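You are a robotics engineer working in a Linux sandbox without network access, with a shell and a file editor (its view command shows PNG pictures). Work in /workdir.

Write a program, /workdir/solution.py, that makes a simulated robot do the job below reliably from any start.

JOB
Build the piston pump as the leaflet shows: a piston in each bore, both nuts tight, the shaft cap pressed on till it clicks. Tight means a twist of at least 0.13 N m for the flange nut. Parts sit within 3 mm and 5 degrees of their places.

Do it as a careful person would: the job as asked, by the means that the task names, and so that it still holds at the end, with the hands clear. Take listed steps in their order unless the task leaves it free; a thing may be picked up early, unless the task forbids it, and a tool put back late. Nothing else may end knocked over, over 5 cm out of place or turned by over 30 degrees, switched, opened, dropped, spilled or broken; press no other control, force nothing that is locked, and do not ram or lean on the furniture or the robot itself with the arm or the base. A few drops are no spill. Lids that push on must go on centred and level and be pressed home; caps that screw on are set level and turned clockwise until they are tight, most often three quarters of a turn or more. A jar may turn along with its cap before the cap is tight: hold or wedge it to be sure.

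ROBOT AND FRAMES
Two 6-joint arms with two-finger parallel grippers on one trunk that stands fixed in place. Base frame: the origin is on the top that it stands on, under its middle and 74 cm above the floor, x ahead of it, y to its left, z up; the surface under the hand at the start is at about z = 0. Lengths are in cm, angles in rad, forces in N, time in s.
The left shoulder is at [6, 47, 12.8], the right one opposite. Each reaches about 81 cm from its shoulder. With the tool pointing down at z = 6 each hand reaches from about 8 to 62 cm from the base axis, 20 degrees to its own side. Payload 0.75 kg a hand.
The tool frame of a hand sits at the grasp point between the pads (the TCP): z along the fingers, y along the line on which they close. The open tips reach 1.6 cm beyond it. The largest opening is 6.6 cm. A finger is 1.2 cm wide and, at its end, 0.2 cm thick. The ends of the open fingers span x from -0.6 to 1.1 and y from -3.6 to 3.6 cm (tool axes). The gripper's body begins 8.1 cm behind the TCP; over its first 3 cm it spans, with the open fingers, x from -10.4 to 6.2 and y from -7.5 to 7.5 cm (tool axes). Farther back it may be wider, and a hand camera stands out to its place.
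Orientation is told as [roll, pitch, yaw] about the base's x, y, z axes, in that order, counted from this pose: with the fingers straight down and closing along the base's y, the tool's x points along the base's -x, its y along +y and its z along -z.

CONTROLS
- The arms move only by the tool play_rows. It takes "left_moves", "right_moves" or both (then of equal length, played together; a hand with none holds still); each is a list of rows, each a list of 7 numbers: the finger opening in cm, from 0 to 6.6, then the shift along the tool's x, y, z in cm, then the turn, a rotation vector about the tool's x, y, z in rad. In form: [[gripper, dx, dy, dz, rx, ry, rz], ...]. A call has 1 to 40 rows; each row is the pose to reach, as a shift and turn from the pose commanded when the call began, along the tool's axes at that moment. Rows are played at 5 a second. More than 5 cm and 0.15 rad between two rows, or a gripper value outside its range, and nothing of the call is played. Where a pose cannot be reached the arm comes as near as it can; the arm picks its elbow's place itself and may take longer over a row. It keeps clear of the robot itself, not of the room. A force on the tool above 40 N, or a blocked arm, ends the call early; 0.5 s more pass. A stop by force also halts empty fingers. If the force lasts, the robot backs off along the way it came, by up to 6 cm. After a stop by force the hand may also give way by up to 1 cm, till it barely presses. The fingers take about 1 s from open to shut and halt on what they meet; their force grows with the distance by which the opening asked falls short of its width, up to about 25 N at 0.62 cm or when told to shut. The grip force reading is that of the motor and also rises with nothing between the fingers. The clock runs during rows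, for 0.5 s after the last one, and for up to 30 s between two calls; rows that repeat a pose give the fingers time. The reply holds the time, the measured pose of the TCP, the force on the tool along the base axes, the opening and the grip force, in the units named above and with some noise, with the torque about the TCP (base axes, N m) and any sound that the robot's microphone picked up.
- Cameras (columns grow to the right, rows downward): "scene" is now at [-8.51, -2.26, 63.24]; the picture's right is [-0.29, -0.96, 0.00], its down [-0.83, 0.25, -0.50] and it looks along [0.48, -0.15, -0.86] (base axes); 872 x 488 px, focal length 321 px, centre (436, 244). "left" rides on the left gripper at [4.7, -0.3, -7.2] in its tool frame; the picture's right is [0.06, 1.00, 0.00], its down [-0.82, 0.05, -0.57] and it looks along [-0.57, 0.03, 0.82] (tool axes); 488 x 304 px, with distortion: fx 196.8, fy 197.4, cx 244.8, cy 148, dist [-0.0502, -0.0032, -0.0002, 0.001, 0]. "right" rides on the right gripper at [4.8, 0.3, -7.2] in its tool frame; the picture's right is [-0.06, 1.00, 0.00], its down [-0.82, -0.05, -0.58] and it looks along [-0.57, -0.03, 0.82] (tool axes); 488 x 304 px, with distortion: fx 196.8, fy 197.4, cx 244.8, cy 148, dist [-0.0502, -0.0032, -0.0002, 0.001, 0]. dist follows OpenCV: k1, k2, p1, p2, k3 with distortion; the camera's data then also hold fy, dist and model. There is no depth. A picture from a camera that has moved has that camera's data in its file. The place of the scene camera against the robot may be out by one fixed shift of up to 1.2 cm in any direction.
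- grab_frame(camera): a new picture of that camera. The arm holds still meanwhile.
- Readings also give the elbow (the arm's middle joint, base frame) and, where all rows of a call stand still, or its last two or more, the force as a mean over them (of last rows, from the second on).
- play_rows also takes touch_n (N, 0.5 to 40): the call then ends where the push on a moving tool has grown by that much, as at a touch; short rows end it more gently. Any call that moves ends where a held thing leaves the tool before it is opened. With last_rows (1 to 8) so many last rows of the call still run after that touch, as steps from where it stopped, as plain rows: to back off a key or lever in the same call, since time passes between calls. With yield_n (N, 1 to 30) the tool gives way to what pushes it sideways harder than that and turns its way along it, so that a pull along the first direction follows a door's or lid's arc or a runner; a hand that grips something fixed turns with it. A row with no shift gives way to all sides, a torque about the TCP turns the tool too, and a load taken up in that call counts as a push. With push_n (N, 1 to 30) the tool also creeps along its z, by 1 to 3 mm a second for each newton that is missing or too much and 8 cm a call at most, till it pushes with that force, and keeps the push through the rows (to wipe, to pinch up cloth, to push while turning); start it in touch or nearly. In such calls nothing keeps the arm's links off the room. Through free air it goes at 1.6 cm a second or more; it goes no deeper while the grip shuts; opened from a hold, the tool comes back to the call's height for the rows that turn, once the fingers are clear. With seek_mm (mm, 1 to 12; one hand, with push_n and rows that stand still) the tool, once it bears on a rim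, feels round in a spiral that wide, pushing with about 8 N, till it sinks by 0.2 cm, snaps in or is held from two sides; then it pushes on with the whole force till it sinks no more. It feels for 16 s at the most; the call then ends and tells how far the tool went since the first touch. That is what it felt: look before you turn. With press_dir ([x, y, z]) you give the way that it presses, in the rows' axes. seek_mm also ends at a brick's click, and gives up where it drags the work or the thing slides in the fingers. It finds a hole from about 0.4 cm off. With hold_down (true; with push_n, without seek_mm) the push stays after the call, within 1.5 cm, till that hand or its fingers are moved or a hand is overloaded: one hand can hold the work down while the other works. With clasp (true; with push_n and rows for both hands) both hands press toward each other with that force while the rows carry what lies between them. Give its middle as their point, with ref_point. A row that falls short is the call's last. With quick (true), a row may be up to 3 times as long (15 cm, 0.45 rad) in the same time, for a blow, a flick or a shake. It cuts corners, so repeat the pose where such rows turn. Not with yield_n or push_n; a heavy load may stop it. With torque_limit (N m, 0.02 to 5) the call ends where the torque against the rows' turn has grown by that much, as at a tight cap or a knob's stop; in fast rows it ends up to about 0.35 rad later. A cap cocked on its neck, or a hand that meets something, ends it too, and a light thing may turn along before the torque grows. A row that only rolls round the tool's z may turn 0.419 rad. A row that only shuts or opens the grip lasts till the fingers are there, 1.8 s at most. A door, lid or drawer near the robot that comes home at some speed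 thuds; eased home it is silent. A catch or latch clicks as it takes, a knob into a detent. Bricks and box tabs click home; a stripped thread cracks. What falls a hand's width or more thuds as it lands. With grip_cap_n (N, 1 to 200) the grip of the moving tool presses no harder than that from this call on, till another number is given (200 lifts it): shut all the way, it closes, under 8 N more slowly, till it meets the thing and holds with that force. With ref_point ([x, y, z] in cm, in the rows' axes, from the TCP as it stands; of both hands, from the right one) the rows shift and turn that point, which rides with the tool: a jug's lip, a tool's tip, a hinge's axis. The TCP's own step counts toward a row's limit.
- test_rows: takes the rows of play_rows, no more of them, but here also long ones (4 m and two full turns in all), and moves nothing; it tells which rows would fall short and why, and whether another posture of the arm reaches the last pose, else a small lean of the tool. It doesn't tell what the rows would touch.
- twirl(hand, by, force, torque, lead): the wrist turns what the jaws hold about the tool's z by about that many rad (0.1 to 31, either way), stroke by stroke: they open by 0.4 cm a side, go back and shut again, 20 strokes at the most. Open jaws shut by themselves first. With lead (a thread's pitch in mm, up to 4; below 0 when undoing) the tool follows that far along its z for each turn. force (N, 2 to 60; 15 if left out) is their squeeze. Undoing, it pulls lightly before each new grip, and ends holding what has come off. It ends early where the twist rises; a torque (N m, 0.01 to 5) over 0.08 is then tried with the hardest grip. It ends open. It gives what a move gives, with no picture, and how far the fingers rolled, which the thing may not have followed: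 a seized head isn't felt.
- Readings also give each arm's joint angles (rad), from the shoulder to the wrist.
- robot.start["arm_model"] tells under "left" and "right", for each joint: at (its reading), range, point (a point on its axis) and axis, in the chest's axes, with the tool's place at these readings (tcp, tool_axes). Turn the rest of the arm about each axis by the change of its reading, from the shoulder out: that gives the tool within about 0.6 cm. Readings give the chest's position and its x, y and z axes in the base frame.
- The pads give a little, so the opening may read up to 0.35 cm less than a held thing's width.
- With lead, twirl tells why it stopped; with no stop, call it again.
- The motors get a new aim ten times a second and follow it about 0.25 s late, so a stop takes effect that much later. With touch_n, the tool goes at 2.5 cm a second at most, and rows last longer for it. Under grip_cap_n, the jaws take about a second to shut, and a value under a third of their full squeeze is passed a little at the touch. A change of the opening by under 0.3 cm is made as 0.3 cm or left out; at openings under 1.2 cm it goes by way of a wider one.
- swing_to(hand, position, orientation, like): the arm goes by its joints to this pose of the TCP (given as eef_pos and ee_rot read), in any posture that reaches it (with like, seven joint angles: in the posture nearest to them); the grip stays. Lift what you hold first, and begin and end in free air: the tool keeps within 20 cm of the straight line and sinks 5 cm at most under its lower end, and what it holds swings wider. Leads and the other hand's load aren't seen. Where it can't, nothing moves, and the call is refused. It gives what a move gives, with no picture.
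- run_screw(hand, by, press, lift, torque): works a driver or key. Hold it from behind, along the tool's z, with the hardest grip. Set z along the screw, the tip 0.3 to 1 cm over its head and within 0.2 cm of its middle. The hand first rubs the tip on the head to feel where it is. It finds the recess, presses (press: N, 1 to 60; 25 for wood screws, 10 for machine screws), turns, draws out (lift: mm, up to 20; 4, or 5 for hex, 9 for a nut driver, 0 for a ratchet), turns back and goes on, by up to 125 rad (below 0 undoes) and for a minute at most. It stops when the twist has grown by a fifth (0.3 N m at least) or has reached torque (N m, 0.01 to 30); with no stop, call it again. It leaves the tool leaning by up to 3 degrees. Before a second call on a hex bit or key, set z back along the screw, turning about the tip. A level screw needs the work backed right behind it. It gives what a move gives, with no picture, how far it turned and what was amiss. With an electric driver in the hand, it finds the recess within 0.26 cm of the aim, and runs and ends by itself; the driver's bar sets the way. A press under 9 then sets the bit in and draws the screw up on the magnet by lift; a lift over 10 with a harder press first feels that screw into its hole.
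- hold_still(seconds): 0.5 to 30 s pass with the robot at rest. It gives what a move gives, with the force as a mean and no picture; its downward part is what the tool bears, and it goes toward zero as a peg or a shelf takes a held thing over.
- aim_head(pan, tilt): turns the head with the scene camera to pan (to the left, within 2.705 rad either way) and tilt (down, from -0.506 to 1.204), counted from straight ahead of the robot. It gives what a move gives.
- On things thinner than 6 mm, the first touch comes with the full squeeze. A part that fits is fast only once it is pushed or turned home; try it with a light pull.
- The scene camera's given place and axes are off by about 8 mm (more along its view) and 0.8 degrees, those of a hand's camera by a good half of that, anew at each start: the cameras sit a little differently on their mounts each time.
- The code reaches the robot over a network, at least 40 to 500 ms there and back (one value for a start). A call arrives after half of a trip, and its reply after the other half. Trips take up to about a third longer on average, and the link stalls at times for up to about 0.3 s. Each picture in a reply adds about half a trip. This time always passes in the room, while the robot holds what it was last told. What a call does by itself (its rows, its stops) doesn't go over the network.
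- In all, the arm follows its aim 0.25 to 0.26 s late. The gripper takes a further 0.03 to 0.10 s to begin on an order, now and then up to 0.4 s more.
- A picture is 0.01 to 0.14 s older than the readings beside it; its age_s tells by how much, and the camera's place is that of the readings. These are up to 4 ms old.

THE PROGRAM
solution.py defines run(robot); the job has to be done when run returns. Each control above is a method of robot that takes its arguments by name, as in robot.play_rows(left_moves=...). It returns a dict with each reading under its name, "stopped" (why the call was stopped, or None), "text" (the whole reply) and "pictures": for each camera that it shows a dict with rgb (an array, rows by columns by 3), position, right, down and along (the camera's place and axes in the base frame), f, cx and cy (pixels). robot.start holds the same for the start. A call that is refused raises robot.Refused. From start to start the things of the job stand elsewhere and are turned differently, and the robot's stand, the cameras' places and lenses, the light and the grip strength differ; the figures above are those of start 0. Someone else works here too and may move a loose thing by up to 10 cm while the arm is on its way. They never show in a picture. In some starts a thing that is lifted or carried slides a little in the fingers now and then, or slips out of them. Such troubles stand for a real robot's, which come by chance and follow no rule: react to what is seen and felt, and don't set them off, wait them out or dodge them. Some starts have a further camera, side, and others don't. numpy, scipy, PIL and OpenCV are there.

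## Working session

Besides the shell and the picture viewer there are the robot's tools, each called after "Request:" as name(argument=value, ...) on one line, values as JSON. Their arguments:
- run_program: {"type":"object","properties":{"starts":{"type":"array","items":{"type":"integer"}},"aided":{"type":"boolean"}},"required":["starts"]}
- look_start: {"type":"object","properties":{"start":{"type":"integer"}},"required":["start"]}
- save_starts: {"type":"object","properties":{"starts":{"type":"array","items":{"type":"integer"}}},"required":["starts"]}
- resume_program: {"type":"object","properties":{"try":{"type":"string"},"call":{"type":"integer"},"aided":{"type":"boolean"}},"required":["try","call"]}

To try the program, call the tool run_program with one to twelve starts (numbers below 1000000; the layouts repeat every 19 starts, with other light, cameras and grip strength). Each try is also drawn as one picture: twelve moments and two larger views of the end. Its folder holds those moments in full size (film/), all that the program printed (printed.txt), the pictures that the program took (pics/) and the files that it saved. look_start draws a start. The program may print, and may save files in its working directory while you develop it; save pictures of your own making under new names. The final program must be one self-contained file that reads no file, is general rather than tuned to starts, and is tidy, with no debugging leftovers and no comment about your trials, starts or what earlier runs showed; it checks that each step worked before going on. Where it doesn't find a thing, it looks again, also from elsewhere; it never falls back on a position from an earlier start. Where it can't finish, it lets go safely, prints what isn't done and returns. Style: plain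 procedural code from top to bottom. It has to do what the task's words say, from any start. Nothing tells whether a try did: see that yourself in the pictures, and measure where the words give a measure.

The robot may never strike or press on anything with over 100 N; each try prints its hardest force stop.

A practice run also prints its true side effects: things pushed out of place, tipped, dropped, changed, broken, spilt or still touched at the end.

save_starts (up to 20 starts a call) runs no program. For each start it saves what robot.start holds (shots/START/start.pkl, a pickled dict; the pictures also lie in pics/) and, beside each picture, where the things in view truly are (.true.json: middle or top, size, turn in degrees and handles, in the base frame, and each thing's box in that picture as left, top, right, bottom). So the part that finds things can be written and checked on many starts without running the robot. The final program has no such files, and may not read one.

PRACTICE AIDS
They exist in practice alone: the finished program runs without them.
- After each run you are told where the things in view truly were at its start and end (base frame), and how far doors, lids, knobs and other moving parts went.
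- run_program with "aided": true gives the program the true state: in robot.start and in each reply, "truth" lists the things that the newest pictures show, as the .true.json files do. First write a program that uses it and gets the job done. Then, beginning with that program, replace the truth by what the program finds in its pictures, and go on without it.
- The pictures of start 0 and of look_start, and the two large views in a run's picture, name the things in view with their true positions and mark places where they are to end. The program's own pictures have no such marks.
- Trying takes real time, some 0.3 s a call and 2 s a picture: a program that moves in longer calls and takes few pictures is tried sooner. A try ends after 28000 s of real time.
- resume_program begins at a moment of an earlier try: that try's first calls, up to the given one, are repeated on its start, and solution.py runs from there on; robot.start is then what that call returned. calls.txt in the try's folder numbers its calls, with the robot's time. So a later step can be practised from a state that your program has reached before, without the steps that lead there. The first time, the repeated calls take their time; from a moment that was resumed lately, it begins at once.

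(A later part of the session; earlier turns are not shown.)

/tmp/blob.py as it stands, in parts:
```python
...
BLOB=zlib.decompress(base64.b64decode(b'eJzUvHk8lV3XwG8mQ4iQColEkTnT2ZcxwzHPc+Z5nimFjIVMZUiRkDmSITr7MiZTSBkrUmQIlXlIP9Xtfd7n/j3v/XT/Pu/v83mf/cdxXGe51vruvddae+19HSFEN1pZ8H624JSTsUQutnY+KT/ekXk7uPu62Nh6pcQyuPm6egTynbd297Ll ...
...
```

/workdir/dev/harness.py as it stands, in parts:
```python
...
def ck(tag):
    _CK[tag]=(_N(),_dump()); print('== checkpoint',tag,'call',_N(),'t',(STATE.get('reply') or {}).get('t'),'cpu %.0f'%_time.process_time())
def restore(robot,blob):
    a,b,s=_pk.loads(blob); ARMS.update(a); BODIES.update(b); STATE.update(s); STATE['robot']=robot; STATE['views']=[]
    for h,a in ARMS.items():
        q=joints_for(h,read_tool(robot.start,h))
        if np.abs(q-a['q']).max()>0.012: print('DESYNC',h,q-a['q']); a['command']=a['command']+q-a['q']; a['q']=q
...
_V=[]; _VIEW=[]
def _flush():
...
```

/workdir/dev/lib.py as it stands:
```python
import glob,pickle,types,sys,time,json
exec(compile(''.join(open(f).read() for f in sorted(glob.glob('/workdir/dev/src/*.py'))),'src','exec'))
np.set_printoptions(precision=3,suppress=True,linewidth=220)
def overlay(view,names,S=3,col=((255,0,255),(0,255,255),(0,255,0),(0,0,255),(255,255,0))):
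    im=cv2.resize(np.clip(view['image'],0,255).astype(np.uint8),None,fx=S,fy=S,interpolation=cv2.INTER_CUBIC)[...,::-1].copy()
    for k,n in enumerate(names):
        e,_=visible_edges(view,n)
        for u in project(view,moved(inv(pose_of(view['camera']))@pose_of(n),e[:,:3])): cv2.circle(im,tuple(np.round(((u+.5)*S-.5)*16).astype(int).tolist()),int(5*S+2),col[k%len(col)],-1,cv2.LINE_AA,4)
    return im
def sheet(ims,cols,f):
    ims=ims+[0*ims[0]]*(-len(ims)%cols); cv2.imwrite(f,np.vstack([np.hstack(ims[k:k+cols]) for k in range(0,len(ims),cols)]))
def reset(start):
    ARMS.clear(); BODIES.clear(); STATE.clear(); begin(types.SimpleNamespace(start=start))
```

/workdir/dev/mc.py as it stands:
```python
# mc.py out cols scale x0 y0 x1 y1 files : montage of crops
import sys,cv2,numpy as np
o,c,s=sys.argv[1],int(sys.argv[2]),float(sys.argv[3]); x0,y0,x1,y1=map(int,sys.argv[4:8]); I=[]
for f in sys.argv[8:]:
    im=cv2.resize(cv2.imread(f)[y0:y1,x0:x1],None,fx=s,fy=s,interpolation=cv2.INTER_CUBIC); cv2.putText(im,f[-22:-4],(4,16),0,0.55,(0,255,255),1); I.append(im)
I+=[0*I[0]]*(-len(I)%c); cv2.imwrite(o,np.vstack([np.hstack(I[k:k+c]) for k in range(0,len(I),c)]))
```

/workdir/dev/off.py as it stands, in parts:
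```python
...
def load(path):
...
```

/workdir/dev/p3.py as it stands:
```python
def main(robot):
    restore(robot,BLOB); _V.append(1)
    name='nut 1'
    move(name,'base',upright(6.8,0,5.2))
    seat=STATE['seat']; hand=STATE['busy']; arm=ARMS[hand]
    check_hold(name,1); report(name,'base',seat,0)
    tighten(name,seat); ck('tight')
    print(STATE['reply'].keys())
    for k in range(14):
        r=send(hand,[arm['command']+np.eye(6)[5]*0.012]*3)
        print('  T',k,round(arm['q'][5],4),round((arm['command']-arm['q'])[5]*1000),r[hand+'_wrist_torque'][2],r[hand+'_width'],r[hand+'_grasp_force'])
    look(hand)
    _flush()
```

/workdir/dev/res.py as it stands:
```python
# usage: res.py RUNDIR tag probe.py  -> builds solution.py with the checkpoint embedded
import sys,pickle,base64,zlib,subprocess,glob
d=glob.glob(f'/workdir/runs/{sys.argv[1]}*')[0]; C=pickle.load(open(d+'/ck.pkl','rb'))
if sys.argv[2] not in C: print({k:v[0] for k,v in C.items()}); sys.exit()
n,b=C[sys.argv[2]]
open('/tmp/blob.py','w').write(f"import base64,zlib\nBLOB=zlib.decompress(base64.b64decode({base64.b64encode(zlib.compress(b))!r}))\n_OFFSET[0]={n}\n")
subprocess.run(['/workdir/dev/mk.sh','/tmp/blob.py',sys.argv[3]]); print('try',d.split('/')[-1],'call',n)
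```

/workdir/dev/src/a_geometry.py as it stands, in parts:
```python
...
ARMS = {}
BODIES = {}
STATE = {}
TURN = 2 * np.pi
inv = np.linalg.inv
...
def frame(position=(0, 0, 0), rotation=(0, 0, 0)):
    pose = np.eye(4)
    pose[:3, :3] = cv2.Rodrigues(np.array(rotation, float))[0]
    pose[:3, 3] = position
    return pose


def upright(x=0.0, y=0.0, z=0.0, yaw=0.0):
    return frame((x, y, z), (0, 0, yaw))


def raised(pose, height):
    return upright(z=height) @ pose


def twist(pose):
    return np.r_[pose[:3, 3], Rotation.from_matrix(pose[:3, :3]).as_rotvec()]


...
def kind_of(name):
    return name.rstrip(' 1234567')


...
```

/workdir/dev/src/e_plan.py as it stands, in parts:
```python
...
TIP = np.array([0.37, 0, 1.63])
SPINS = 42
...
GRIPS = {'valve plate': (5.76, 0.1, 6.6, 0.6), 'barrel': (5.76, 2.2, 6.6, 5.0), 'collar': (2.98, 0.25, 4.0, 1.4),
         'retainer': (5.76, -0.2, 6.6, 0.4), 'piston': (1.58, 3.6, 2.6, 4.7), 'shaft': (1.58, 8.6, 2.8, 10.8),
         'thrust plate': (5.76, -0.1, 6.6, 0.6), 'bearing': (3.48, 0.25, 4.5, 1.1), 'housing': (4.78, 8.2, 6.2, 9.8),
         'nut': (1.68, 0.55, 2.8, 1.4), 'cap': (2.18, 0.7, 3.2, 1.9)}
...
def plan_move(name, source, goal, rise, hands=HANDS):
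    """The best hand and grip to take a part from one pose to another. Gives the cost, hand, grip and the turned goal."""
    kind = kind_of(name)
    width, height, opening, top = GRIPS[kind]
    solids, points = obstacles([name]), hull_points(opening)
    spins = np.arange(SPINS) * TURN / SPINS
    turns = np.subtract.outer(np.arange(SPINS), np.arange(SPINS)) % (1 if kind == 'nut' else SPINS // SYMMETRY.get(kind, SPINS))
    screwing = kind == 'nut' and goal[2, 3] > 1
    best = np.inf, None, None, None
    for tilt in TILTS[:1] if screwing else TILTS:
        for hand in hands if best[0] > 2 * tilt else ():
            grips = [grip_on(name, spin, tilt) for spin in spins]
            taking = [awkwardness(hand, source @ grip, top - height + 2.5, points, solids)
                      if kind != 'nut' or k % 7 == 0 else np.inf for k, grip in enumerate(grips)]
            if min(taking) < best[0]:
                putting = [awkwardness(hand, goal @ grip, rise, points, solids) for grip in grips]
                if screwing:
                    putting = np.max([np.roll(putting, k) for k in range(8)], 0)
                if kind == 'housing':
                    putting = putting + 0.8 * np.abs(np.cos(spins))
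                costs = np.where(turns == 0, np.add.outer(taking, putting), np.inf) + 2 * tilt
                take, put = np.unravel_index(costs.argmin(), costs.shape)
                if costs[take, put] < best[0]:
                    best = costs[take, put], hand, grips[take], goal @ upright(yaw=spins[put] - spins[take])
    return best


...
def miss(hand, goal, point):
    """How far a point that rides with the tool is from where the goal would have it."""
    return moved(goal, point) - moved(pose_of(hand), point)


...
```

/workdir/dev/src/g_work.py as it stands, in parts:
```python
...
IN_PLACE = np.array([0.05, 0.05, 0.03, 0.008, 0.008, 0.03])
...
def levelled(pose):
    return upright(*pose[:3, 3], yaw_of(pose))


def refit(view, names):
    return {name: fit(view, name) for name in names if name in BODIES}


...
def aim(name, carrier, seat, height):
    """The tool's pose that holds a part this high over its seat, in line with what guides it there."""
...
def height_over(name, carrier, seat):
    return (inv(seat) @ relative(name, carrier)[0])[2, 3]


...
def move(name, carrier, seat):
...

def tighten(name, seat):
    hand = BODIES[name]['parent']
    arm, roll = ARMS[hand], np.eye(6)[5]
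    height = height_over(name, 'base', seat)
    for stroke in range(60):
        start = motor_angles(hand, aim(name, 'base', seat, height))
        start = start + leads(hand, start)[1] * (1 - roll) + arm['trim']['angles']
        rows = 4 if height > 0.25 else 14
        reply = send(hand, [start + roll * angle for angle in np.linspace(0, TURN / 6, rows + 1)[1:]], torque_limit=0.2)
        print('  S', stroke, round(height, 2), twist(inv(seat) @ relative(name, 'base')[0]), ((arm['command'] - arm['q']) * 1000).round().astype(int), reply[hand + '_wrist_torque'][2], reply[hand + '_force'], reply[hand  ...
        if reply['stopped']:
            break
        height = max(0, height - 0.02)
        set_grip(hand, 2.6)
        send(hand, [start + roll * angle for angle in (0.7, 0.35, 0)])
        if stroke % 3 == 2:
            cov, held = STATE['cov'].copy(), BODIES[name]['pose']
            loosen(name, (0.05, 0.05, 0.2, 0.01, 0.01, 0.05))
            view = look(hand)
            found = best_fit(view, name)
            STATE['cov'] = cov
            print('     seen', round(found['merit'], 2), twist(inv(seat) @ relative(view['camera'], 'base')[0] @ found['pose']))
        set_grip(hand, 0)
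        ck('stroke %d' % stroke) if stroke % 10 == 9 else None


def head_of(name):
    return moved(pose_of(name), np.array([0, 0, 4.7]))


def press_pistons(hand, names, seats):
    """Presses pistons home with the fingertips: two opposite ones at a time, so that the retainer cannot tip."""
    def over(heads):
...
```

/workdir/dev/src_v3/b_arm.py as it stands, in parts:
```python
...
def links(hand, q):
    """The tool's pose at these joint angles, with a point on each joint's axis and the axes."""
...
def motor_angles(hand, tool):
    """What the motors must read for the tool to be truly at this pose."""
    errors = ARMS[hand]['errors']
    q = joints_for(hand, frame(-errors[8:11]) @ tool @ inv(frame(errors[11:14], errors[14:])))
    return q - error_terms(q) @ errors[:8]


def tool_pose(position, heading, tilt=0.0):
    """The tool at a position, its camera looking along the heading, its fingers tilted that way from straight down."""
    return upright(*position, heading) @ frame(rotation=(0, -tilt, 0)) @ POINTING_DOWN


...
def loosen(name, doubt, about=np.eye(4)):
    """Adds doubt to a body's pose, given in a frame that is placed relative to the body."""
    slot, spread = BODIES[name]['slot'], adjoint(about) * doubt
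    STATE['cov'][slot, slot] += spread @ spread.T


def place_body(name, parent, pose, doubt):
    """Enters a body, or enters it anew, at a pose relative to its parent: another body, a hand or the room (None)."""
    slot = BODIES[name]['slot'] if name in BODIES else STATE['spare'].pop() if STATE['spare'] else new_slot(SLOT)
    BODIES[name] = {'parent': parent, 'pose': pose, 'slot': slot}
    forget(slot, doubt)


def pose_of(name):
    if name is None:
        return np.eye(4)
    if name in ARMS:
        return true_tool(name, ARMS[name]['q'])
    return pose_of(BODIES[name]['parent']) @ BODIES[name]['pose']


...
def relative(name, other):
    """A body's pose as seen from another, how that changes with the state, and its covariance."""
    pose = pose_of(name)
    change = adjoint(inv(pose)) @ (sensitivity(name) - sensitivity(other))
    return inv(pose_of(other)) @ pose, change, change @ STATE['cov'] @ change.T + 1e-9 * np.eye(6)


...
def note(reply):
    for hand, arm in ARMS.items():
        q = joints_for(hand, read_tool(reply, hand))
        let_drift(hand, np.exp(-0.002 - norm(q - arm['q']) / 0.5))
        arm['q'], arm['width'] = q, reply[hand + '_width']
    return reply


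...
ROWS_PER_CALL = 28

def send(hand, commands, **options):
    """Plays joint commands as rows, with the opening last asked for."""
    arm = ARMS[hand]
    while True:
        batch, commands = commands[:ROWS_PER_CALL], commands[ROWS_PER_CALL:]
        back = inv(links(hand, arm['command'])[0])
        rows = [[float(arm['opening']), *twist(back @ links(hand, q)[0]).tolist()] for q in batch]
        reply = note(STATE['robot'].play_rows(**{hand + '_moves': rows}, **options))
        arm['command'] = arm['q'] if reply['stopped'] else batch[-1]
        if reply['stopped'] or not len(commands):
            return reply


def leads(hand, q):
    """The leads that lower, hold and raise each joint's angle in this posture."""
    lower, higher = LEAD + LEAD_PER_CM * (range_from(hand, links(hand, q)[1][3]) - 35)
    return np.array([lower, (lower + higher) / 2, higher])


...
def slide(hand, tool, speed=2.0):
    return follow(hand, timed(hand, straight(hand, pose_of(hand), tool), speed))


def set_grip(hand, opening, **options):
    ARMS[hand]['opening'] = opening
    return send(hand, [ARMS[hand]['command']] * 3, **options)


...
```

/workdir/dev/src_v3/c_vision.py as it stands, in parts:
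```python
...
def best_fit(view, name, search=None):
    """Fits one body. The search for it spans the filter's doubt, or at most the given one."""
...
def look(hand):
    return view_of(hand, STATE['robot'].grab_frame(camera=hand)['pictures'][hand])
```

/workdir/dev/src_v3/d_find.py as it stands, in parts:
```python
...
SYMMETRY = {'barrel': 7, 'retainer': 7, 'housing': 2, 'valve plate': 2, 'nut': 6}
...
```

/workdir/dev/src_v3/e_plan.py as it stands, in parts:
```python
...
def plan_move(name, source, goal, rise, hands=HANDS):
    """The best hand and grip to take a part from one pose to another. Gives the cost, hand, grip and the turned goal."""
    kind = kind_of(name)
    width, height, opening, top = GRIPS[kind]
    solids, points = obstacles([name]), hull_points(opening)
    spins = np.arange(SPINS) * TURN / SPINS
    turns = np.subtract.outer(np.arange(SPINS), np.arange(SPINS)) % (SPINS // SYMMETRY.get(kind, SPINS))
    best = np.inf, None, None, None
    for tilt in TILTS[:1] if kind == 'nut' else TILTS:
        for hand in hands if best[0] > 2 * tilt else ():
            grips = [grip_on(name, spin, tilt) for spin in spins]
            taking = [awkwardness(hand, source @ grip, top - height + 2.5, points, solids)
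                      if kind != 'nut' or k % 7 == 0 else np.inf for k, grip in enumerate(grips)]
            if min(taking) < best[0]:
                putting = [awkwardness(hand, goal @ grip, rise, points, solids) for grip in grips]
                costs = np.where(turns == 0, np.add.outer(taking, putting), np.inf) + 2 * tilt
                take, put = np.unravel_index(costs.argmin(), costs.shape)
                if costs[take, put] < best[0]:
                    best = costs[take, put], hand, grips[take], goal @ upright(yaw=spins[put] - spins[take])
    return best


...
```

Request:
resume_program(try="042_start0", call=553)

```text
start 0: the program ran to its end; ended at 982 s after 25 calls; force stops 0; side effects: pump nut is still touched; picture: runs/046_start0/film.png
truly, at the start (base frame, cm): valve plate middle [43.1, 32.2, 2.7], turned -99.0 degrees; cylinder barrel middle [9.4, -13.6, 2.5], turned -91.0 degrees; guide collar middle [19.4, -20.8, 1.9], turned -91.0 degrees; retainer plate middle [41.8, 23.8, 2.6], turned -99.0 degrees; piston middle [5.6, 26.7, 3.6], turned -106.0 degrees; piston middle [4.5, 22.9, 3.6], turned -106.0 degrees; piston middle [3.4, 19.0, 3.6], turned -106.0 degrees; piston middle [2.3, 15.2, 3.6], turned -106.0 degrees; piston middle [8.9, 23.7, 3.6], turned -106.0 degrees; piston middle [7.8, 19.9, 3.6], turned -106.0 degrees; piston middle [6.7, 16.0, 3.6], turned -106.0 degrees; drive shaft middle [19.2, -31.8, 6.6], turned -91.0 degrees; thrust plate middle [40.5, 15.4, 2.7], turned -99.0 degrees; shaft bearing middle [19.1, -26.3, 1.8], turned -91.0 degrees; pump housing middle [31.3, -31.8, 4.9], turned -99.0 degrees; flange nut middle [14.6, -20.7, 1.9], turned -91.0 degrees
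truly, at the end (base frame, cm): piston middle [6.7, 16.1, 3.6], turned -93.0 degrees; pump housing middle [23.5, 0.1, 8.9], turned -90.0 degrees; flange nut middle [23.5, -6.8, 6.8], turned -30.0 degrees; flange nut middle [14.5, -25.7, 1.9], turned -92.0 degrees; shaft cap middle [14.2, -30.7, 2.2], turned -92.0 degrees; shaft holder middle [17.1, -26.3, 2.0], turned -92.0 degrees; piston holder middle [5.9, 20.5, 1.5], turned -106.0 degrees; plate holder middle [41.8, 24.0, 1.4], turned -99.0 degrees; leaflet middle [61.1, 0.7, 13.3], turned -95.0 degrees
 3.] n 4 trim [ 0.  3. -2.  4.  1. -2.]
    dive 559 [-1.2 -0.5 -0.6] rot [5. 3. 3.] n 5 trim [-0.  3. -3.  6.  1. -4.]
    dive 560 [ 0.1 -0.1 -0.7] rot [ 0. -4.  3.] n 6 trim [ 1.  2. -3.  5.  1. -3.]
  grip 561 0 -> width 1.61 force 24.6 dq [ 1  0  2 -1 -2  1] [-0.8, -0.4, 6.4]
  look 563
    fit nut 1        0.82/0.64 [-0.028  0.032  0.05   0.019  0.03  -0.009]
== checkpoint nut 1 taken call 563 t 954.7 cpu 1
  travel 564 miss [-0.162  0.266  0.051] lead [ -2  -1 -24   2  10 -11] [-2.8, -6.8, -1.9]
  look 565
    fit nut 1        0.82/0.70 [-0.005 -0.     0.01   0.006  0.005 -0.003]
    fit base         0.68/0.33 [-0.036  0.002 -0.049  0.001  0.002  0.002]
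    fit housing      0.14/0.44 [-0.04   0.069  0.057 -0.001 -0.001 -0.008]
    dive 566 [-0.8 -2.6  0.6] rot [-3.  5.  4.] n 1 trim [ 4.  6. -8.  4.  5. -2.]
  look 567
    fit nut 1        0.85/0.70 [ 0.    -0.     0.011  0.002  0.003 -0.002]
    fit base         0.64/0.30 [-0.001  0.003  0.002 -0.     0.002  0.001]
    fit housing      0.56/0.36 [-0.117  0.016  0.117  0.012 -0.001 -0.007]
== checkpoint nut 1 over call 567 t 961.7 cpu 2
    dive 568 [ 0.1  0.5 -0. ] rot [ 2.  2. -3.] n 2 trim [ 3.  6. -7.  6.  4. -2.]
    dive 569 [0.2 1.4 0.4] rot [-1. -0. -3.] n 3 trim [ 2.  6. -6.  6.  4. -2.]
    dive 570 [-0.1  1.3 -0.1] rot [-4. -1. -5.] n 4 trim [ 1.  7. -7.  5.  6. -2.]
    dive 571 [-0.1  0.7  0. ] rot [ 0. -1. -1.] n 5 trim [ 1.  7. -7.  5.  5. -2.]
    dive 572 [-0.   0.4  0.8] rot [-0. -2. -1.] n 5 trim [ 1.  7. -7.  5.  5. -2.]
   wanted 1.20 at [-0.031 -0.005  1.276 -0.001  0.003  0.001] [1.1, 0.9, 4.2]
   PUSH 0 0.38 [-0.8  0.4  1.5] [0. 0. 0.] [-1.4, 0.2, 10.3]
   PUSH 0 0.39 [-0.7  0.3  1.5] [ 0.05  -0.022 -0.24 ] [-2.7, -1.5, 14.6]
   PUSH 0 0.63 [-0.7  0.3  1.4] [ 0.05  -0.022 -0.479] [-3.6, -0.2, 18.2]
   PUSH 0 0.8 [-0.7  0.4  1.4] [ 0.05  -0.022 -0.712] [-1.6, -1.4, 20.2]
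== checkpoint nut 1 call 576 t 981.2 cpu 2
  look 577
    fit nut 1        0.79/0.70 [-0.031  0.02   0.004  0.024  0.026  0.003]
    fit base         0.70/0.25 [-0.029 -0.009 -0.011  0.001  0.001  0.   ]
    fit housing      0.42/0.29 [ 0.039  0.038  0.038 -0.002  0.002 -0.   ]
   wanted 0.00 at [-0.039 -0.003  1.032  0.028  0.034  0.001] [-1.6, -1.4, 20.2]
REFUSED play_rows row 1 steps farther than a row can; nothing moved
EXC Refused('row 1 steps farther than a row can; nothing moved') [('run', 1407), ('main', 1458), ('tighten', 1329), ('sd', 1435), ('send', 410), ('f', 1384), ('call', 68), ('_answer', 54)]
```

```bash
cd /workdir/dev; python3 - <<'E'
s=open('src/g_work.py').read()
old=s[s.index("def tighten("):s.index("def head_of")]
s=s.replace(old,'''def tighten(name, seat):
    hand = BODIES[name]['parent']
    arm, roll = ARMS[hand], np.eye(6)[5]
    height = height_over(name, 'base', seat)

    def afloat():
        q = motor_angles(hand, aim(name, 'base', seat, height))
        return q + (leads(hand, q)[1] + arm['trim']['angles']) * (1 - roll)
    start = afloat()
    send(hand, [start])
    for stroke in range(60):
        rows = 4 if height > 0.25 else 14
        reply = send(hand, [start + roll * angle for angle in np.linspace(0, TURN / 6, rows + 1)[1:]], torque_limit=0.2)
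        print('  S', stroke, round(height, 2), twist(inv(seat) @ relative(name, 'base')[0]), ((arm['command'] - arm['q']) * 1000).round().astype(int), reply[hand + '_wrist_torque'][2], reply[hand + '_force'], reply[hand + '_width'], reply['t'])
        if reply['stopped']:
            break
        height = max(0, height - 0.02)
        start = afloat()
        set_grip(hand, 2.6)
        send(hand, [start + roll * angle for angle in (TURN / 6, 0.7, 0.35, 0)])
        if stroke % 3 == 2:
            cov, held = STATE['cov'].copy(), BODIES[name]['pose']
            loosen(name, (0.05, 0.05, 0.2, 0.01, 0.01, 0.05))
            view = look(hand)
            found = best_fit(view, name)
            STATE['cov'] = cov
            print('     seen', round(found['merit'], 2), twist(inv(seat) @ relative(view['camera'], 'base')[0] @ found['pose']))
        set_grip(hand, 0)
        ck('stroke %d' % stroke) if stroke % 10 == 9 else None


''')
open('src/g_work.py','w').write(s)
E
python3 res.py 042 'housing' p3.py
```

```text
try 042_start0 call 553
```

Request:
resume_program(try="042_start0", call=553)

```text
start 0: the program ran to its end; ended at 1280 s after 199 calls; force stops 0; side effects: pump nut is still touched; pump housing is still touched; picture: runs/047_start0/film.png
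truly, at the start (base frame, cm): valve plate middle [43.1, 32.2, 2.7], turned -99.0 degrees; cylinder barrel middle [9.4, -13.6, 2.5], turned -91.0 degrees; guide collar middle [19.4, -20.8, 1.9], turned -91.0 degrees; retainer plate middle [41.8, 23.8, 2.6], turned -99.0 degrees; piston middle [5.6, 26.7, 3.6], turned -106.0 degrees; piston middle [4.5, 22.9, 3.6], turned -106.0 degrees; piston middle [3.4, 19.0, 3.6], turned -106.0 degrees; piston middle [2.3, 15.2, 3.6], turned -106.0 degrees; piston middle [8.9, 23.7, 3.6], turned -106.0 degrees; piston middle [7.8, 19.9, 3.6], turned -106.0 degrees; piston middle [6.7, 16.0, 3.6], turned -106.0 degrees; drive shaft middle [19.2, -31.8, 6.6], turned -91.0 degrees; thrust plate middle [40.5, 15.4, 2.7], turned -99.0 degrees; shaft bearing middle [19.1, -26.3, 1.8], turned -91.0 degrees; pump housing middle [31.3, -31.8, 4.9], turned -99.0 degrees; flange nut middle [14.6, -20.7, 1.9], turned -91.0 degrees
truly, at the end (base frame, cm): piston middle [6.7, 16.1, 3.6], turned -93.0 degrees; drive shaft middle [23.5, 0.0, 11.0], turned -73.0 degrees; pump housing middle [23.5, 0.1, 8.9], turned -90.0 degrees; flange nut middle [23.5, -6.8, 5.9], turned -90.0 degrees; flange nut middle [14.5, -25.7, 1.9], turned -92.0 degrees; shaft cap middle [14.2, -30.7, 2.2], turned -92.0 degrees; shaft holder middle [17.1, -26.3, 2.0], turned -92.0 degrees; piston holder middle [5.9, 20.5, 1.5], turned -106.0 degrees; plate holder middle [41.8, 24.0, 1.4], turned -99.0 degrees; leaflet middle [61.1, 0.7, 13.3], turned -95.0 degrees
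  2  12] 0.1 [-2.3, -3.3, -0.5] 1.62 1225.4
  grip 720 2.6 -> width 2.62 force 0.1 dq [ 1  1 -3  0  6  3] [-1.6, -3.8, -1.1]
  look 722
    fit nut 1        0.66/1.00 [-0.109 -0.018 -0.464  0.02   0.011  0.043]
     seen 0.66 [ 0.006 -0.005  0.271  0.026  0.013  0.036]
  grip 723 0 -> width 1.62 force 25.1 dq [ 0 -1  2  1  1  5] [-1.5, -2.5, 2.8]
  S 33 0.35 [ 0.021 -0.113  0.721  0.062 -0.046 -1.032] [  0  -4 -21   0   2  14] 0.16 [-3.1, -3.6, 2.2] 1.62 1233.8
  grip 725 2.6 -> width 2.62 force 0.1 dq [ 0  0  0  0  3 -1] [-1.3, -2.9, -1.4]
  grip 727 0 -> width 1.62 force 24.7 dq [ 0  0  0  1  4 -6] [-1.1, -4.5, 3.3]
  S 34 0.33 [ 0.021 -0.118  0.711  0.06  -0.047 -1.034] [  0  -5 -19  -1  -1  13] 0.22 [-2.3, -5.2, 0.6] 1.62 1241.6
  grip 729 2.6 -> width 2.62 force 0.0 dq [ 0  0 -1  0  3 -2] [-1.2, -3.6, -1.4]
  grip 731 0 -> width 1.62 force 24.4 dq [-1 -1  0  3  4 -4] [-0.4, 0.3, 4.7]
  S 35 0.31 [ 0.034 -0.116  0.681  0.062 -0.045 -1.027] [  0  -4 -21   0   2  19] 0.24 [-2.0, -4.3, 0.4] 1.62 1249.4
  grip 733 2.6 -> width 2.62 force 0.0 dq [ 0  1 -2  0  5  0] [-1.6, -4.8, -1.0]
  look 735
    fit nut 1        0.59/1.00 [-0.161 -0.034 -0.48   0.018  0.017  0.074]
     seen 0.59 [ 0.019 -0.004  0.213  0.026  0.016  0.062]
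  grip 736 0 -> width 1.62 force 25.0 dq [ 1 -1  2  1  2  4] [0.2, -0.8, 4.1]
# 737 STOPPED stopped in row 4 (right hand): the torque grew by the amount asked; the commanded pose is now the measured one
  S 36 0.29 [ 0.031 -0.134  0.661  0.06  -0.047 -1.029] [0 0 0 0 0 0] 0.04 [0.9, 0.8, 1.4] 1.62 1258.5
== checkpoint tight call 737 t 1258.5 cpu 4
dict_keys(['stopped', 'text', 't', 'left_eef_pos', 'left_ee_rot', 'left_force', 'left_wrist_torque', 'left_width', 'left_grasp_force', 'left_joint angles', 'left_elbow', 'right_eef_pos', 'right_ee_rot', 'right_force', 'right_wrist_torque', 'right_width', 'right_grasp_force', 'right_joint angles', 'right_elbow', "right joints allow a turn about the tool's z of", 'chest position', 'chest axes', 'head pan, tilt', 'stopped in row 4 (right hand)', 'pictures'])
  T 0 0.1011 12 0.11 1.62 24.9
  T 1 0.1023 23 0.33 1.62 24.7
  T 2 0.1076 30 0.5 1.62 25.3
  T 3 0.1095 40 0.59 1.62 23.9
  T 4 0.12 41 0.59 1.62 24.5
  T 5 0.1209 52 0.71 1.63 25.2
  T 6 0.1246 61 0.86 1.63 24.6
  T 7 0.1305 67 0.98 1.63 24.9
  T 8 0.139 70 1.05 1.63 25.0
  T 9 0.1502 71 1.15 1.64 24.7
  T 10 0.1608 72 1.15 1.64 25.1
  T 11 0.1673 78 1.15 1.64 25.2
  T 12 0.1833 74 1.19 1.63 24.2
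  T 13 0.1873 82 1.26 1.63 25.1
  look 752
```

```bash
cd /workdir/runs/047_start0; grep "  S \|seen\|TEXT\|STOP" printed.txt | cut -c1-150; python3 - <<'E'
import pickle
L=pickle.load(open('log.pkl','rb'))
print([ (i,l) for i,(n,kw,r) in enumerate(L) if isinstance(r,dict) for l in r.get('text','').split('\n') if 'hear' in l or 'crack' in l])
E
```

```text
  S 0 1.01 [ 0.044 -0.042  1.213  0.069 -0.038 -1.036] [  0  -5 -25   1  11   8] 0.01 [-1.0, -3.7, -0.8] 1.61 989.1
  S 1 0.99 [ 0.028 -0.098  1.352  0.063 -0.045 -1.034] [  0  -5 -20   0   2  11] 0.05 [-3.2, -5.4, 0.0] 1.63 995.8
  S 2 0.97 [ 0.031 -0.083  1.332  0.064 -0.045 -1.039] [  1  -4 -21   0   4   7] 0.04 [-2.2, -5.3, 0.2] 1.63 1003.5
     seen 0.72 [-0.002 -0.002  0.988  0.019  0.031  0.007]
  S 3 0.95 [ 0.037 -0.044  1.293  0.066 -0.046 -1.036] [  0  -5 -21   2   5   8] 0.04 [-1.4, -2.1, 0.2] 1.62 1011.6
  S 4 0.93 [ 0.028  0.022  1.322  0.065 -0.044 -1.035] [  1  -6 -17   0   3  11] 0.03 [-1.7, -1.7, 1.4] 1.62 1018.3
  S 5 0.91 [ 0.008  0.059  1.272  0.065 -0.044 -1.036] [  0  -7 -16   0   4  10] 0.02 [0.1, 1.6, 2.8] 1.62 1025.2
     seen 0.73 [-0.021 -0.022  0.922  0.019  0.017  0.009]
  S 6 0.89 [ 0.023  0.018  1.253  0.066 -0.046 -1.036] [  0  -7 -17   2   4   8] 0.06 [-2.1, -3.0, -0.3] 1.62 1032.7
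  S 7 0.87 [ 0.031  0.036  1.242  0.065 -0.044 -1.034] [  1  -7 -16   0   3  12] -0.02 [1.3, 1.6, 5.3] 1.62 1039.4
  S 8 0.85 [ 0.017  0.039  1.182  0.065 -0.044 -1.036] [  1  -8 -17   0   4  10] 0.06 [-2.4, -2.9, -0.2] 1.63 1047.1
     seen 0.71 [-0.001 -0.039  0.868  0.018  0.022  0.017]
  S 9 0.83 [ 0.018  0.027  1.183  0.066 -0.046 -1.034] [  0  -7 -17   2   4  10] 0.0 [-1.0, -1.7, 1.0] 1.62 1054.4
  S 10 0.81 [ 0.035  0.037  1.173  0.066 -0.046 -1.036] [  0  -7 -16   2   3   9] 0.02 [-1.8, -0.5, 2.2] 1.62 1061.3
  S 11 0.79 [ 0.016 -0.001  1.122  0.063 -0.045 -1.039] [  1  -8 -17   0   2   7] 0.03 [-0.9, -2.9, 0.0] 1.63 1068.5
     seen 0.73 [-0.005 -0.021  0.767  0.017  0.029  0.016]
  S 12 0.77 [ 0.021 -0.022  1.063  0.064 -0.047 -1.039] [  0  -8 -18   2   3   6] 0.02 [-1.1, -0.5, 0.5] 1.62 1076.0
  S 13 0.75 [ 0.017 -0.035  1.053  0.064 -0.047 -1.034] [ -1  -7 -19   2   4  10] 0.04 [-0.1, 0.7, 0.0] 1.63 1082.9
  S 14 0.73 [ 0.039 -0.022  1.012  0.063 -0.045 -1.039] [  1  -8 -19   0   4   8] 0.06 [-1.3, -1.6, 0.6] 1.63 1089.9
     seen 0.74 [-0.014 -0.01   0.678  0.021  0.035  0.019]
  S 15 0.71 [ 0.07  -0.028  1.003  0.064 -0.047 -1.041] [  1  -7 -19   2   4   5] 0.03 [0.1, 0.1, 1.9] 1.62 1097.3
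  S 16 0.69 [ 0.032 -0.061  0.993  0.064 -0.047 -1.036] [  0  -6 -20   2   4   9] 0.06 [-0.5, -1.2, 0.8] 1.62 1104.2
  S 17 0.67 [ 0.03  -0.026  0.962  0.063 -0.045 -1.032] [  1  -7 -19   0   4  14] 0.01 [-0.6, -0.5, 1.5] 1.63 1111.0
     seen 0.75 [-0.006 -0.017  0.599  0.021  0.026  0.033]
  S 18 0.65 [ 0.012 -0.034  0.962  0.064 -0.045 -1.034] [  0  -6 -20   0   5  12] 0.06 [-2.0, -0.7, 0.8] 1.62 1119.0
  S 19 0.63 [ 0.044 -0.043  0.963  0.064 -0.047 -1.036] [  0  -6 -19   2   3   9] 0.03 [-3.3, -6.1, 0.0] 1.62 1125.7
  S 20 0.61 [ 0.03  -0.039  0.923  0.064 -0.047 -1.034] [  0  -7 -19   2   3  11] 0.03 [-2.3, -1.9, 0.5] 1.62 1133.7
     seen 0.74 [ 0.007 -0.004  0.537  0.012  0.016  0.033]
  S 21 0.59 [ 0.04  -0.046  0.942  0.062 -0.046 -1.034] [  1  -7 -18   0   1  13] 0.04 [-0.3, 1.1, 5.9] 1.62 1141.1
  S 22 0.57 [ 0.036 -0.07   0.863  0.064 -0.047 -1.037] [  0  -6 -21   2   5   8] 0.07 [-3.2, -5.2, 0.0] 1.62 1148.9
  S 23 0.55 [ 0.028 -0.079  0.883  0.062 -0.048 -1.039] [  0  -7 -18   1   1   6] 0.15 [-3.3, -6.8, -0.3] 1.62 1156.5
     seen 0.74 [-0.003 -0.034  0.479  0.015  0.025  0.038]
  S 24 0.53 [ 0.022 -0.056  0.882  0.062 -0.046 -1.036] [  1  -6 -18   0   1  10] 0.12 [-1.5, -1.0, 2.1] 1.62 1164.8
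  S 25 0.51 [ 0.027 -0.075  0.863  0.064 -0.047 -1.032] [ -1  -5 -20   2   3  13] 0.05 [-1.8, -2.7, 0.0] 1.62 1171.7
  S 26 0.49 [ 0.038 -0.094  0.832  0.063 -0.047 -1.037] [  0  -5 -20   2   2   8] 0.07 [-3.6, -5.3, 0.4] 1.62 1178.9
     seen 0.68 [-0.003 -0.016  0.38   0.016  0.018  0.041]
  S 27 0.47 [ 0.043 -0.103  0.822  0.063 -0.047 -1.037] [  0  -5 -20   2   2   8] 0.04 [-2.5, -5.1, -0.1] 1.62 1187.1
  S 28 0.45 [ 0.006 -0.088  0.792  0.062 -0.046 -1.034] [  0  -6 -20   0   2  12] 0.21 [-1.0, -1.8, 2.8] 1.62 1195.0
  S 29 0.43 [ 0.047 -0.095  0.801  0.064 -0.045 -1.034] [  1  -3 -22   0   4  13] 0.06 [-2.6, -5.7, 0.1] 1.62 1201.8
     seen 0.65 [-0.004 -0.016  0.353  0.018  0.023  0.028]
  S 30 0.41 [ 0.044 -0.128  0.762  0.062 -0.048 -1.04 ] [  0  -5 -20   1   1   5] 0.05 [-2.0, -0.3, 2.8] 1.62 1210.2
  S 31 0.39 [ 0.016 -0.105  0.741  0.062 -0.046 -1.035] [  0  -5 -21   0   2  11] 0.04 [-1.9, -3.9, 0.3] 1.62 1217.9
  S 32 0.37 [ 0.03  -0.109  0.751  0.062 -0.046 -1.035] [  1  -4 -20   0   2  12] 0.1 [-2.3, -3.3, -0.5] 1.62 1225.4
     seen 0.66 [ 0.006 -0.005  0.271  0.026  0.013  0.036]
  S 33 0.35 [ 0.021 -0.113  0.721  0.062 -0.046 -1.032] [  0  -4 -21   0   2  14] 0.16 [-3.1, -3.6, 2.2] 1.62 1233.8
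  S 34 0.33 [ 0.021 -0.118  0.711  0.06  -0.047 -1.034] [  0  -5 -19  -1  -1  13] 0.22 [-2.3, -5.2, 0.6] 1.62 1241.6
  S 35 0.31 [ 0.034 -0.116  0.681  0.062 -0.045 -1.027] [  0  -4 -21   0   2  19] 0.24 [-2.0, -4.3, 0.4] 1.62 1249.4
     seen 0.59 [ 0.019 -0.004  0.213  0.026  0.016  0.062]
# 737 STOPPED stopped in row 4 (right hand): the torque grew by the amount asked; the commanded pose is now the measured one
  S 36 0.29 [ 0.031 -0.134  0.661  0.06  -0.047 -1.029] [0 0 0 0 0 0] 0.04 [0.9, 0.8, 1.4] 1.62 1258.5
[]
```

```bash
cd /workdir/dev; python3 mc.py /tmp/m.png 2 0.7 0 0 1080 672 ../runs/047_start0/o{735,752}.jpg; cat > /tmp/a.py <<'E'
exec(open('/workdir/dev/lib.py').read())
C=pickle.load(open('/workdir/runs/047_start0/ck.pkl','rb')); a,b,s=pickle.loads(C['tight'][1])
ARMS.update(a); BODIES.update(b); STATE.update(s)
print(twist(STATE['seat'])); T=relative('right','base')[0]; print(T[:3,3], np.degrees(np.arctan2(-T[1,0],-T[0,0])), ARMS['right']['q'])
print(twist(BODIES['housing']['pose']))
E
python3 /tmp/a.py
```

```text
[ 6.807 -0.01   5.2    0.     0.     1.047]
[ 6.913 -0.176  7.9  ] 150.93625936580696 [ 1.179  0.383  1.551 -0.029  1.264  0.101]
[ 0.003 -0.004  4.06   0.003 -0.003  3.14 ]
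```

View /tmp/m.png

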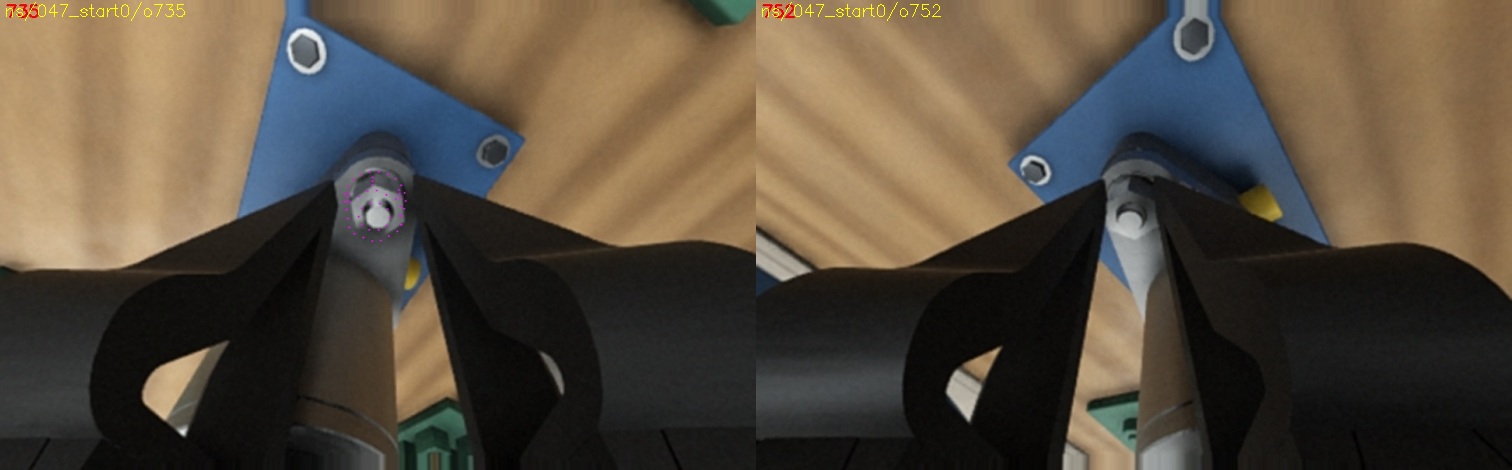

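```bash
cd /workdir/dev; python3 - <<'E'
s=open('src/e_plan.py').read()
s=s.replace("(1 if kind == 'nut' else SPINS // SYMMETRY.get(kind, SPINS))","(SPINS // SYMMETRY.get(kind, SPINS))")
s=s.replace("putting = np.max([np.roll(putting, k) for k in range(8)], 0)","putting = [max(putting[0], putting[-7])] + [np.inf] * (SPINS - 1)")
open('src/e_plan.py','w').write(s)
s=open('src/b_arm.py').read()
old=s[s.index("def send("):s.index("def leads(")]
s=s.replace(old,'''def send(hand, commands, openings=(), **options):
    """Plays joint commands as rows. The first rows may have openings of their own; the others have the arm's."""
    arm = ARMS[hand]
    steps = list(zip([*openings] + [arm['opening']] * len(commands), commands))
    while True:
        batch, steps = steps[:ROWS_PER_CALL], steps[ROWS_PER_CALL:]
        back = inv(links(hand, arm['command'])[0])
        rows = [[float(opening), *twist(back @ links(hand, q)[0]).tolist()] for opening, q in batch]
        reply = note(STATE['robot'].play_rows(**{hand + '_moves': rows}, **options))
        arm['command'] = arm['q'] if reply['stopped'] else batch[-1][1]
        if reply['stopped'] or not steps:
            return reply


''')
open('src/b_arm.py','w').write(s)
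s=open('src/g_work.py').read()
old=s[s.index("def tighten("):s.index("def head_of")]
s=s.replace(old,'''def tighten(name, seat, fine=33):
    hand = BODIES[name]['parent']
    arm, roll, tips = ARMS[hand], np.eye(6)[5], TIP * (0, 0, 1)
    stud = levelled(pose_of('base')) @ seat
    first = stud @ tool_pose((0, 0, GRIPS['nut'][1]), 0, 0.08) @ frame(-tips, (0, 0, -TURN / 12))
    height, lag = height_over(name, 'base', seat), 0

    def posture():
        q = motor_angles(hand, raised(first, height + lag))
        return q + (leads(hand, q)[[1, 2, 2, 1, 1, 1], np.arange(6)] + arm['trim']['angles']) * (1 - roll)
    start = posture()
    send(hand, [start] * 2)
    for stroke in range(60):
        if stroke >= fine:
            for k in range(1, 31):
                r = send(hand, [start + roll * k * TURN / 180] * 2)
                l = (arm['command'] - arm['q'])[5]
                if l > 0.012 or k == 30: print('  T', stroke, k, round(arm['q'][5] - start[5], 3), round(l * 1000), r[hand + '_wrist_torque'][2], r[hand + '_width'], r[hand + '_grasp_force'])
                if l > 0.012: STATE['n'] = STATE.get('n', 0) + 1
                if STATE.get('n', 0) > 22: return
        else:
            reply = send(hand, [start + roll * angle for angle in np.linspace(0, TURN / 6, 5 if stroke < 30 else 29)[1:]], torque_limit=0.2)
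            print('  S', stroke, round(height, 2), miss(hand, raised(first, height), tips), round(lag, 2), ((arm['command'] - arm['q']) * 1000).round().astype(int), reply[hand + '_wrist_torque'][2], reply[hand + '_force'], reply[hand + '_width'], reply['t'])
            if reply['stopped']:
                return
        height = max(0, height - 0.025)
        lag = np.clip(lag + 0.4 * miss(hand, raised(first, height), tips)[2], -1, 1)
        end, start = arm['command'], posture()
        send(hand, [end] + [start + roll * angle for angle in (TURN / 6, 0.7, 0.35, 0, 0, 0)], [2.6] * 6)
        if stroke % 6 == 5: look(hand)


def let_go(name, carrier, seat):
    hand = BODIES[name]['parent']
    set_grip(hand, GRIPS[kind_of(name)][2])
    ARMS[hand]['held'] = None
    place_body(name, carrier, seat, IN_PLACE * (1, 1, 8, 1, 1, 10))
    slide(hand, raised(pose_of(hand), 3), 1.0)
    print(refit(look(hand), ['base', 'housing', name]), twist(relative(name, carrier)[0]))


''')
open('src/g_work.py','w').write(s)
E
cat > p3.py <<'E'
def main(robot):
    restore(robot,BLOB); _V.append(1)
    for name,seat,fine in (('nut 1',upright(6.8,0,5.2,np.pi),35),('nut 2',upright(-6.8,0,5.2,0),99)):
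        move(name,'base',seat)
        tighten(name,seat,fine); let_go(name,'base',seat); ck(name+' tight')
    move('cap','barrel',upright(z=10.3)); let_go('cap','barrel',upright(z=10.3))
    _flush()
E
python3 res.py 042 'housing' p3.py
```

```text
try 042_start0 call 553
```

Request:
resume_program(try="042_start0", call=553)

```text
start 0: the program ran to its end; ended at 1311 s after 188 calls; force stops 1, the hardest at 40 N; side effects: none; picture: runs/048_start0/film.png
truly, at the start (base frame, cm): valve plate middle [43.1, 32.2, 2.7], turned -99.0 degrees; cylinder barrel middle [9.4, -13.6, 2.5], turned -91.0 degrees; guide collar middle [19.4, -20.8, 1.9], turned -91.0 degrees; retainer plate middle [41.8, 23.8, 2.6], turned -99.0 degrees; piston middle [5.6, 26.7, 3.6], turned -106.0 degrees; piston middle [4.5, 22.9, 3.6], turned -106.0 degrees; piston middle [3.4, 19.0, 3.6], turned -106.0 degrees; piston middle [2.3, 15.2, 3.6], turned -106.0 degrees; piston middle [8.9, 23.7, 3.6], turned -106.0 degrees; piston middle [7.8, 19.9, 3.6], turned -106.0 degrees; piston middle [6.7, 16.0, 3.6], turned -106.0 degrees; drive shaft middle [19.2, -31.8, 6.6], turned -91.0 degrees; thrust plate middle [40.5, 15.4, 2.7], turned -99.0 degrees; shaft bearing middle [19.1, -26.3, 1.8], turned -91.0 degrees; pump housing middle [31.3, -31.8, 4.9], turned -99.0 degrees; flange nut middle [14.6, -20.7, 1.9], turned -91.0 degrees
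truly, at the end (base frame, cm): piston middle [6.7, 16.1, 3.6], turned -93.0 degrees; drive shaft middle [23.5, 0.0, 11.0], turned -71.0 degrees; pump housing middle [23.5, 0.0, 8.9], turned -90.0 degrees; flange nut middle [23.5, -6.8, 5.9], turned -39.0 degrees; flange nut middle [36.5, 0.9, 0.7], turned -120.0 degrees; shaft cap middle [14.2, -30.7, 2.2], turned -92.0 degrees; plate holder middle [41.8, 24.0, 1.4], turned -99.0 degrees; leaflet middle [61.1, 0.7, 13.3], turned -95.0 degrees; shaft holder middle [17.1, -26.3, 2.0], turned -92.0 degrees; piston holder middle [5.9, 20.5, 1.5], turned -106.0 degrees
0 dq [ 0  0  0  1  0 15] [0.5, 2.2, -0.4]
  look 720
    fit base         0.72/0.29 [-0.025  0.017  0.014  0.003  0.001 -0.001]
    fit housing      0.69/0.58 [-0.009 -0.015  0.015  0.006 -0.003 -0.   ]
    fit nut 1        0.77/0.87 [-0.075  0.007  0.164 -0.003 -0.003 -0.164]
{'base': np.True_, 'housing': np.True_, 'nut 1': np.True_} [ 6.873 -0.006  5.363  0.004 -0.004  2.978]
== checkpoint nut 1 tight call 720 t 1266.4 cpu 3
HAND OVER [36  0  0] right 0.6300524708052838
  travel 721 miss [-0.348 -0.334 -0.386] lead [10 -9  5 -2  5 19] [2.5, 5.4, 0.1]
  look 722
    fit shaft rack   0.71/0.70 [ 0.039 -0.029  0.04  -0.004 -0.007 -0.003]
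    fit nut 2        0.69/1.00 [ 0.01   0.016  0.024  0.002 -0.     0.012]
    dive 723 [ 4.7 -0.6  5. ] rot [-19.   3.  -6.] n 3 trim [3. 6. 0. 3. 1. 2.]
  look 724
    fit right fingers 0.93/1.00 [-0. -0.  0. -0. -0. -0.]
    fit shaft rack   0.76/0.67 [ 0.02  -0.016  0.025 -0.001 -0.003 -0.001]
    fit nut 2        0.74/1.00 [-0.011  0.008  0.008  0.002  0.006 -0.003]
    dive 725 [3.4 0.3 3.2] rot [-13.   7.  -1.] n 4 trim [2. 8. 2. 3. 2. 1.]
    dive 726 [2.4 0.1 1.8] rot [-9.  2. -3.] n 5 trim [2. 9. 3. 3. 2. 2.]
    dive 727 [1.7 0.5 2. ] rot [-7. -1. -5.] n 6 trim [ 3. 10.  4.  2.  1.  5.]
    dive 728 [ 1.8 -0.5  1.5] rot [-7.  3.  2.] n 7 trim [ 3. 11.  4.  2.  2.  5.]
    dive 729 [1.3 0.2 0.6] rot [-3. -3.  2.] n 8 trim [ 4. 11.  5.  1.  1.  6.]
  grip 730 0 -> width 1.61 force 25.1 dq [ 3  0  5 -3 -5  4] [0.3, -0.1, 5.2]
  look 732
    fit nut 2        0.77/0.66 [ 0.02   0.014  0.055  0.023  0.024 -0.013]
  travel 733 miss [-0.192 -0.43  -1.461] lead [ -4   3  22   0 -12   0] [2.1, 3.1, 2.4]
    dive 734 [ 4.9 -0.1 14.6] rot [-24.  13.  -1.] n 1 trim [ 1. 16. 18. -2. -7.  2.]
   PUSH 1.31 0.7 [-1.3  0.8 13.6] [0. 0. 0.] [0.1, 1.3, 1.5]
   PUSH 0.56 0.7 [ 0.4 -0.1  5.2] [ 0.08  -0.051 -0.032] [1.2, 2.6, 2.8]
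   PUSH 0 0.53 [0.8 0.6 3.7] [ 0.054 -0.044 -0.009] [6.2, 10.6, 2.5]
   PUSH 0 0.7 [0.6 0.8 2.9] [ 0.007 -0.08  -0.381] [2.2, 1.9, 14.6]
   PUSH 0 0.7 [0.7 0.8 2.9] [ 0.007 -0.08  -0.705] [-6.4, -8.7, 9.5]
  grip 740 2.8 -> width 2.81 force 0.2 dq [ 0 -2  3 -1 -3  1] [-1.8, -2.8, -0.3]
REFUSED play_rows row 1 steps farther than a row can; nothing moved
EXC Refused('row 1 steps farther than a row can; nothing moved') [('run', 1423), ('main', 1471), ('move', 1310), ('hand_over', 1303), ('set_down', 1286), ('slide', 453), ('follow', 430), ('sd', 1451), ('send', 411), ('f', 1400), ('call', 68), ('_answer', 54)]
```

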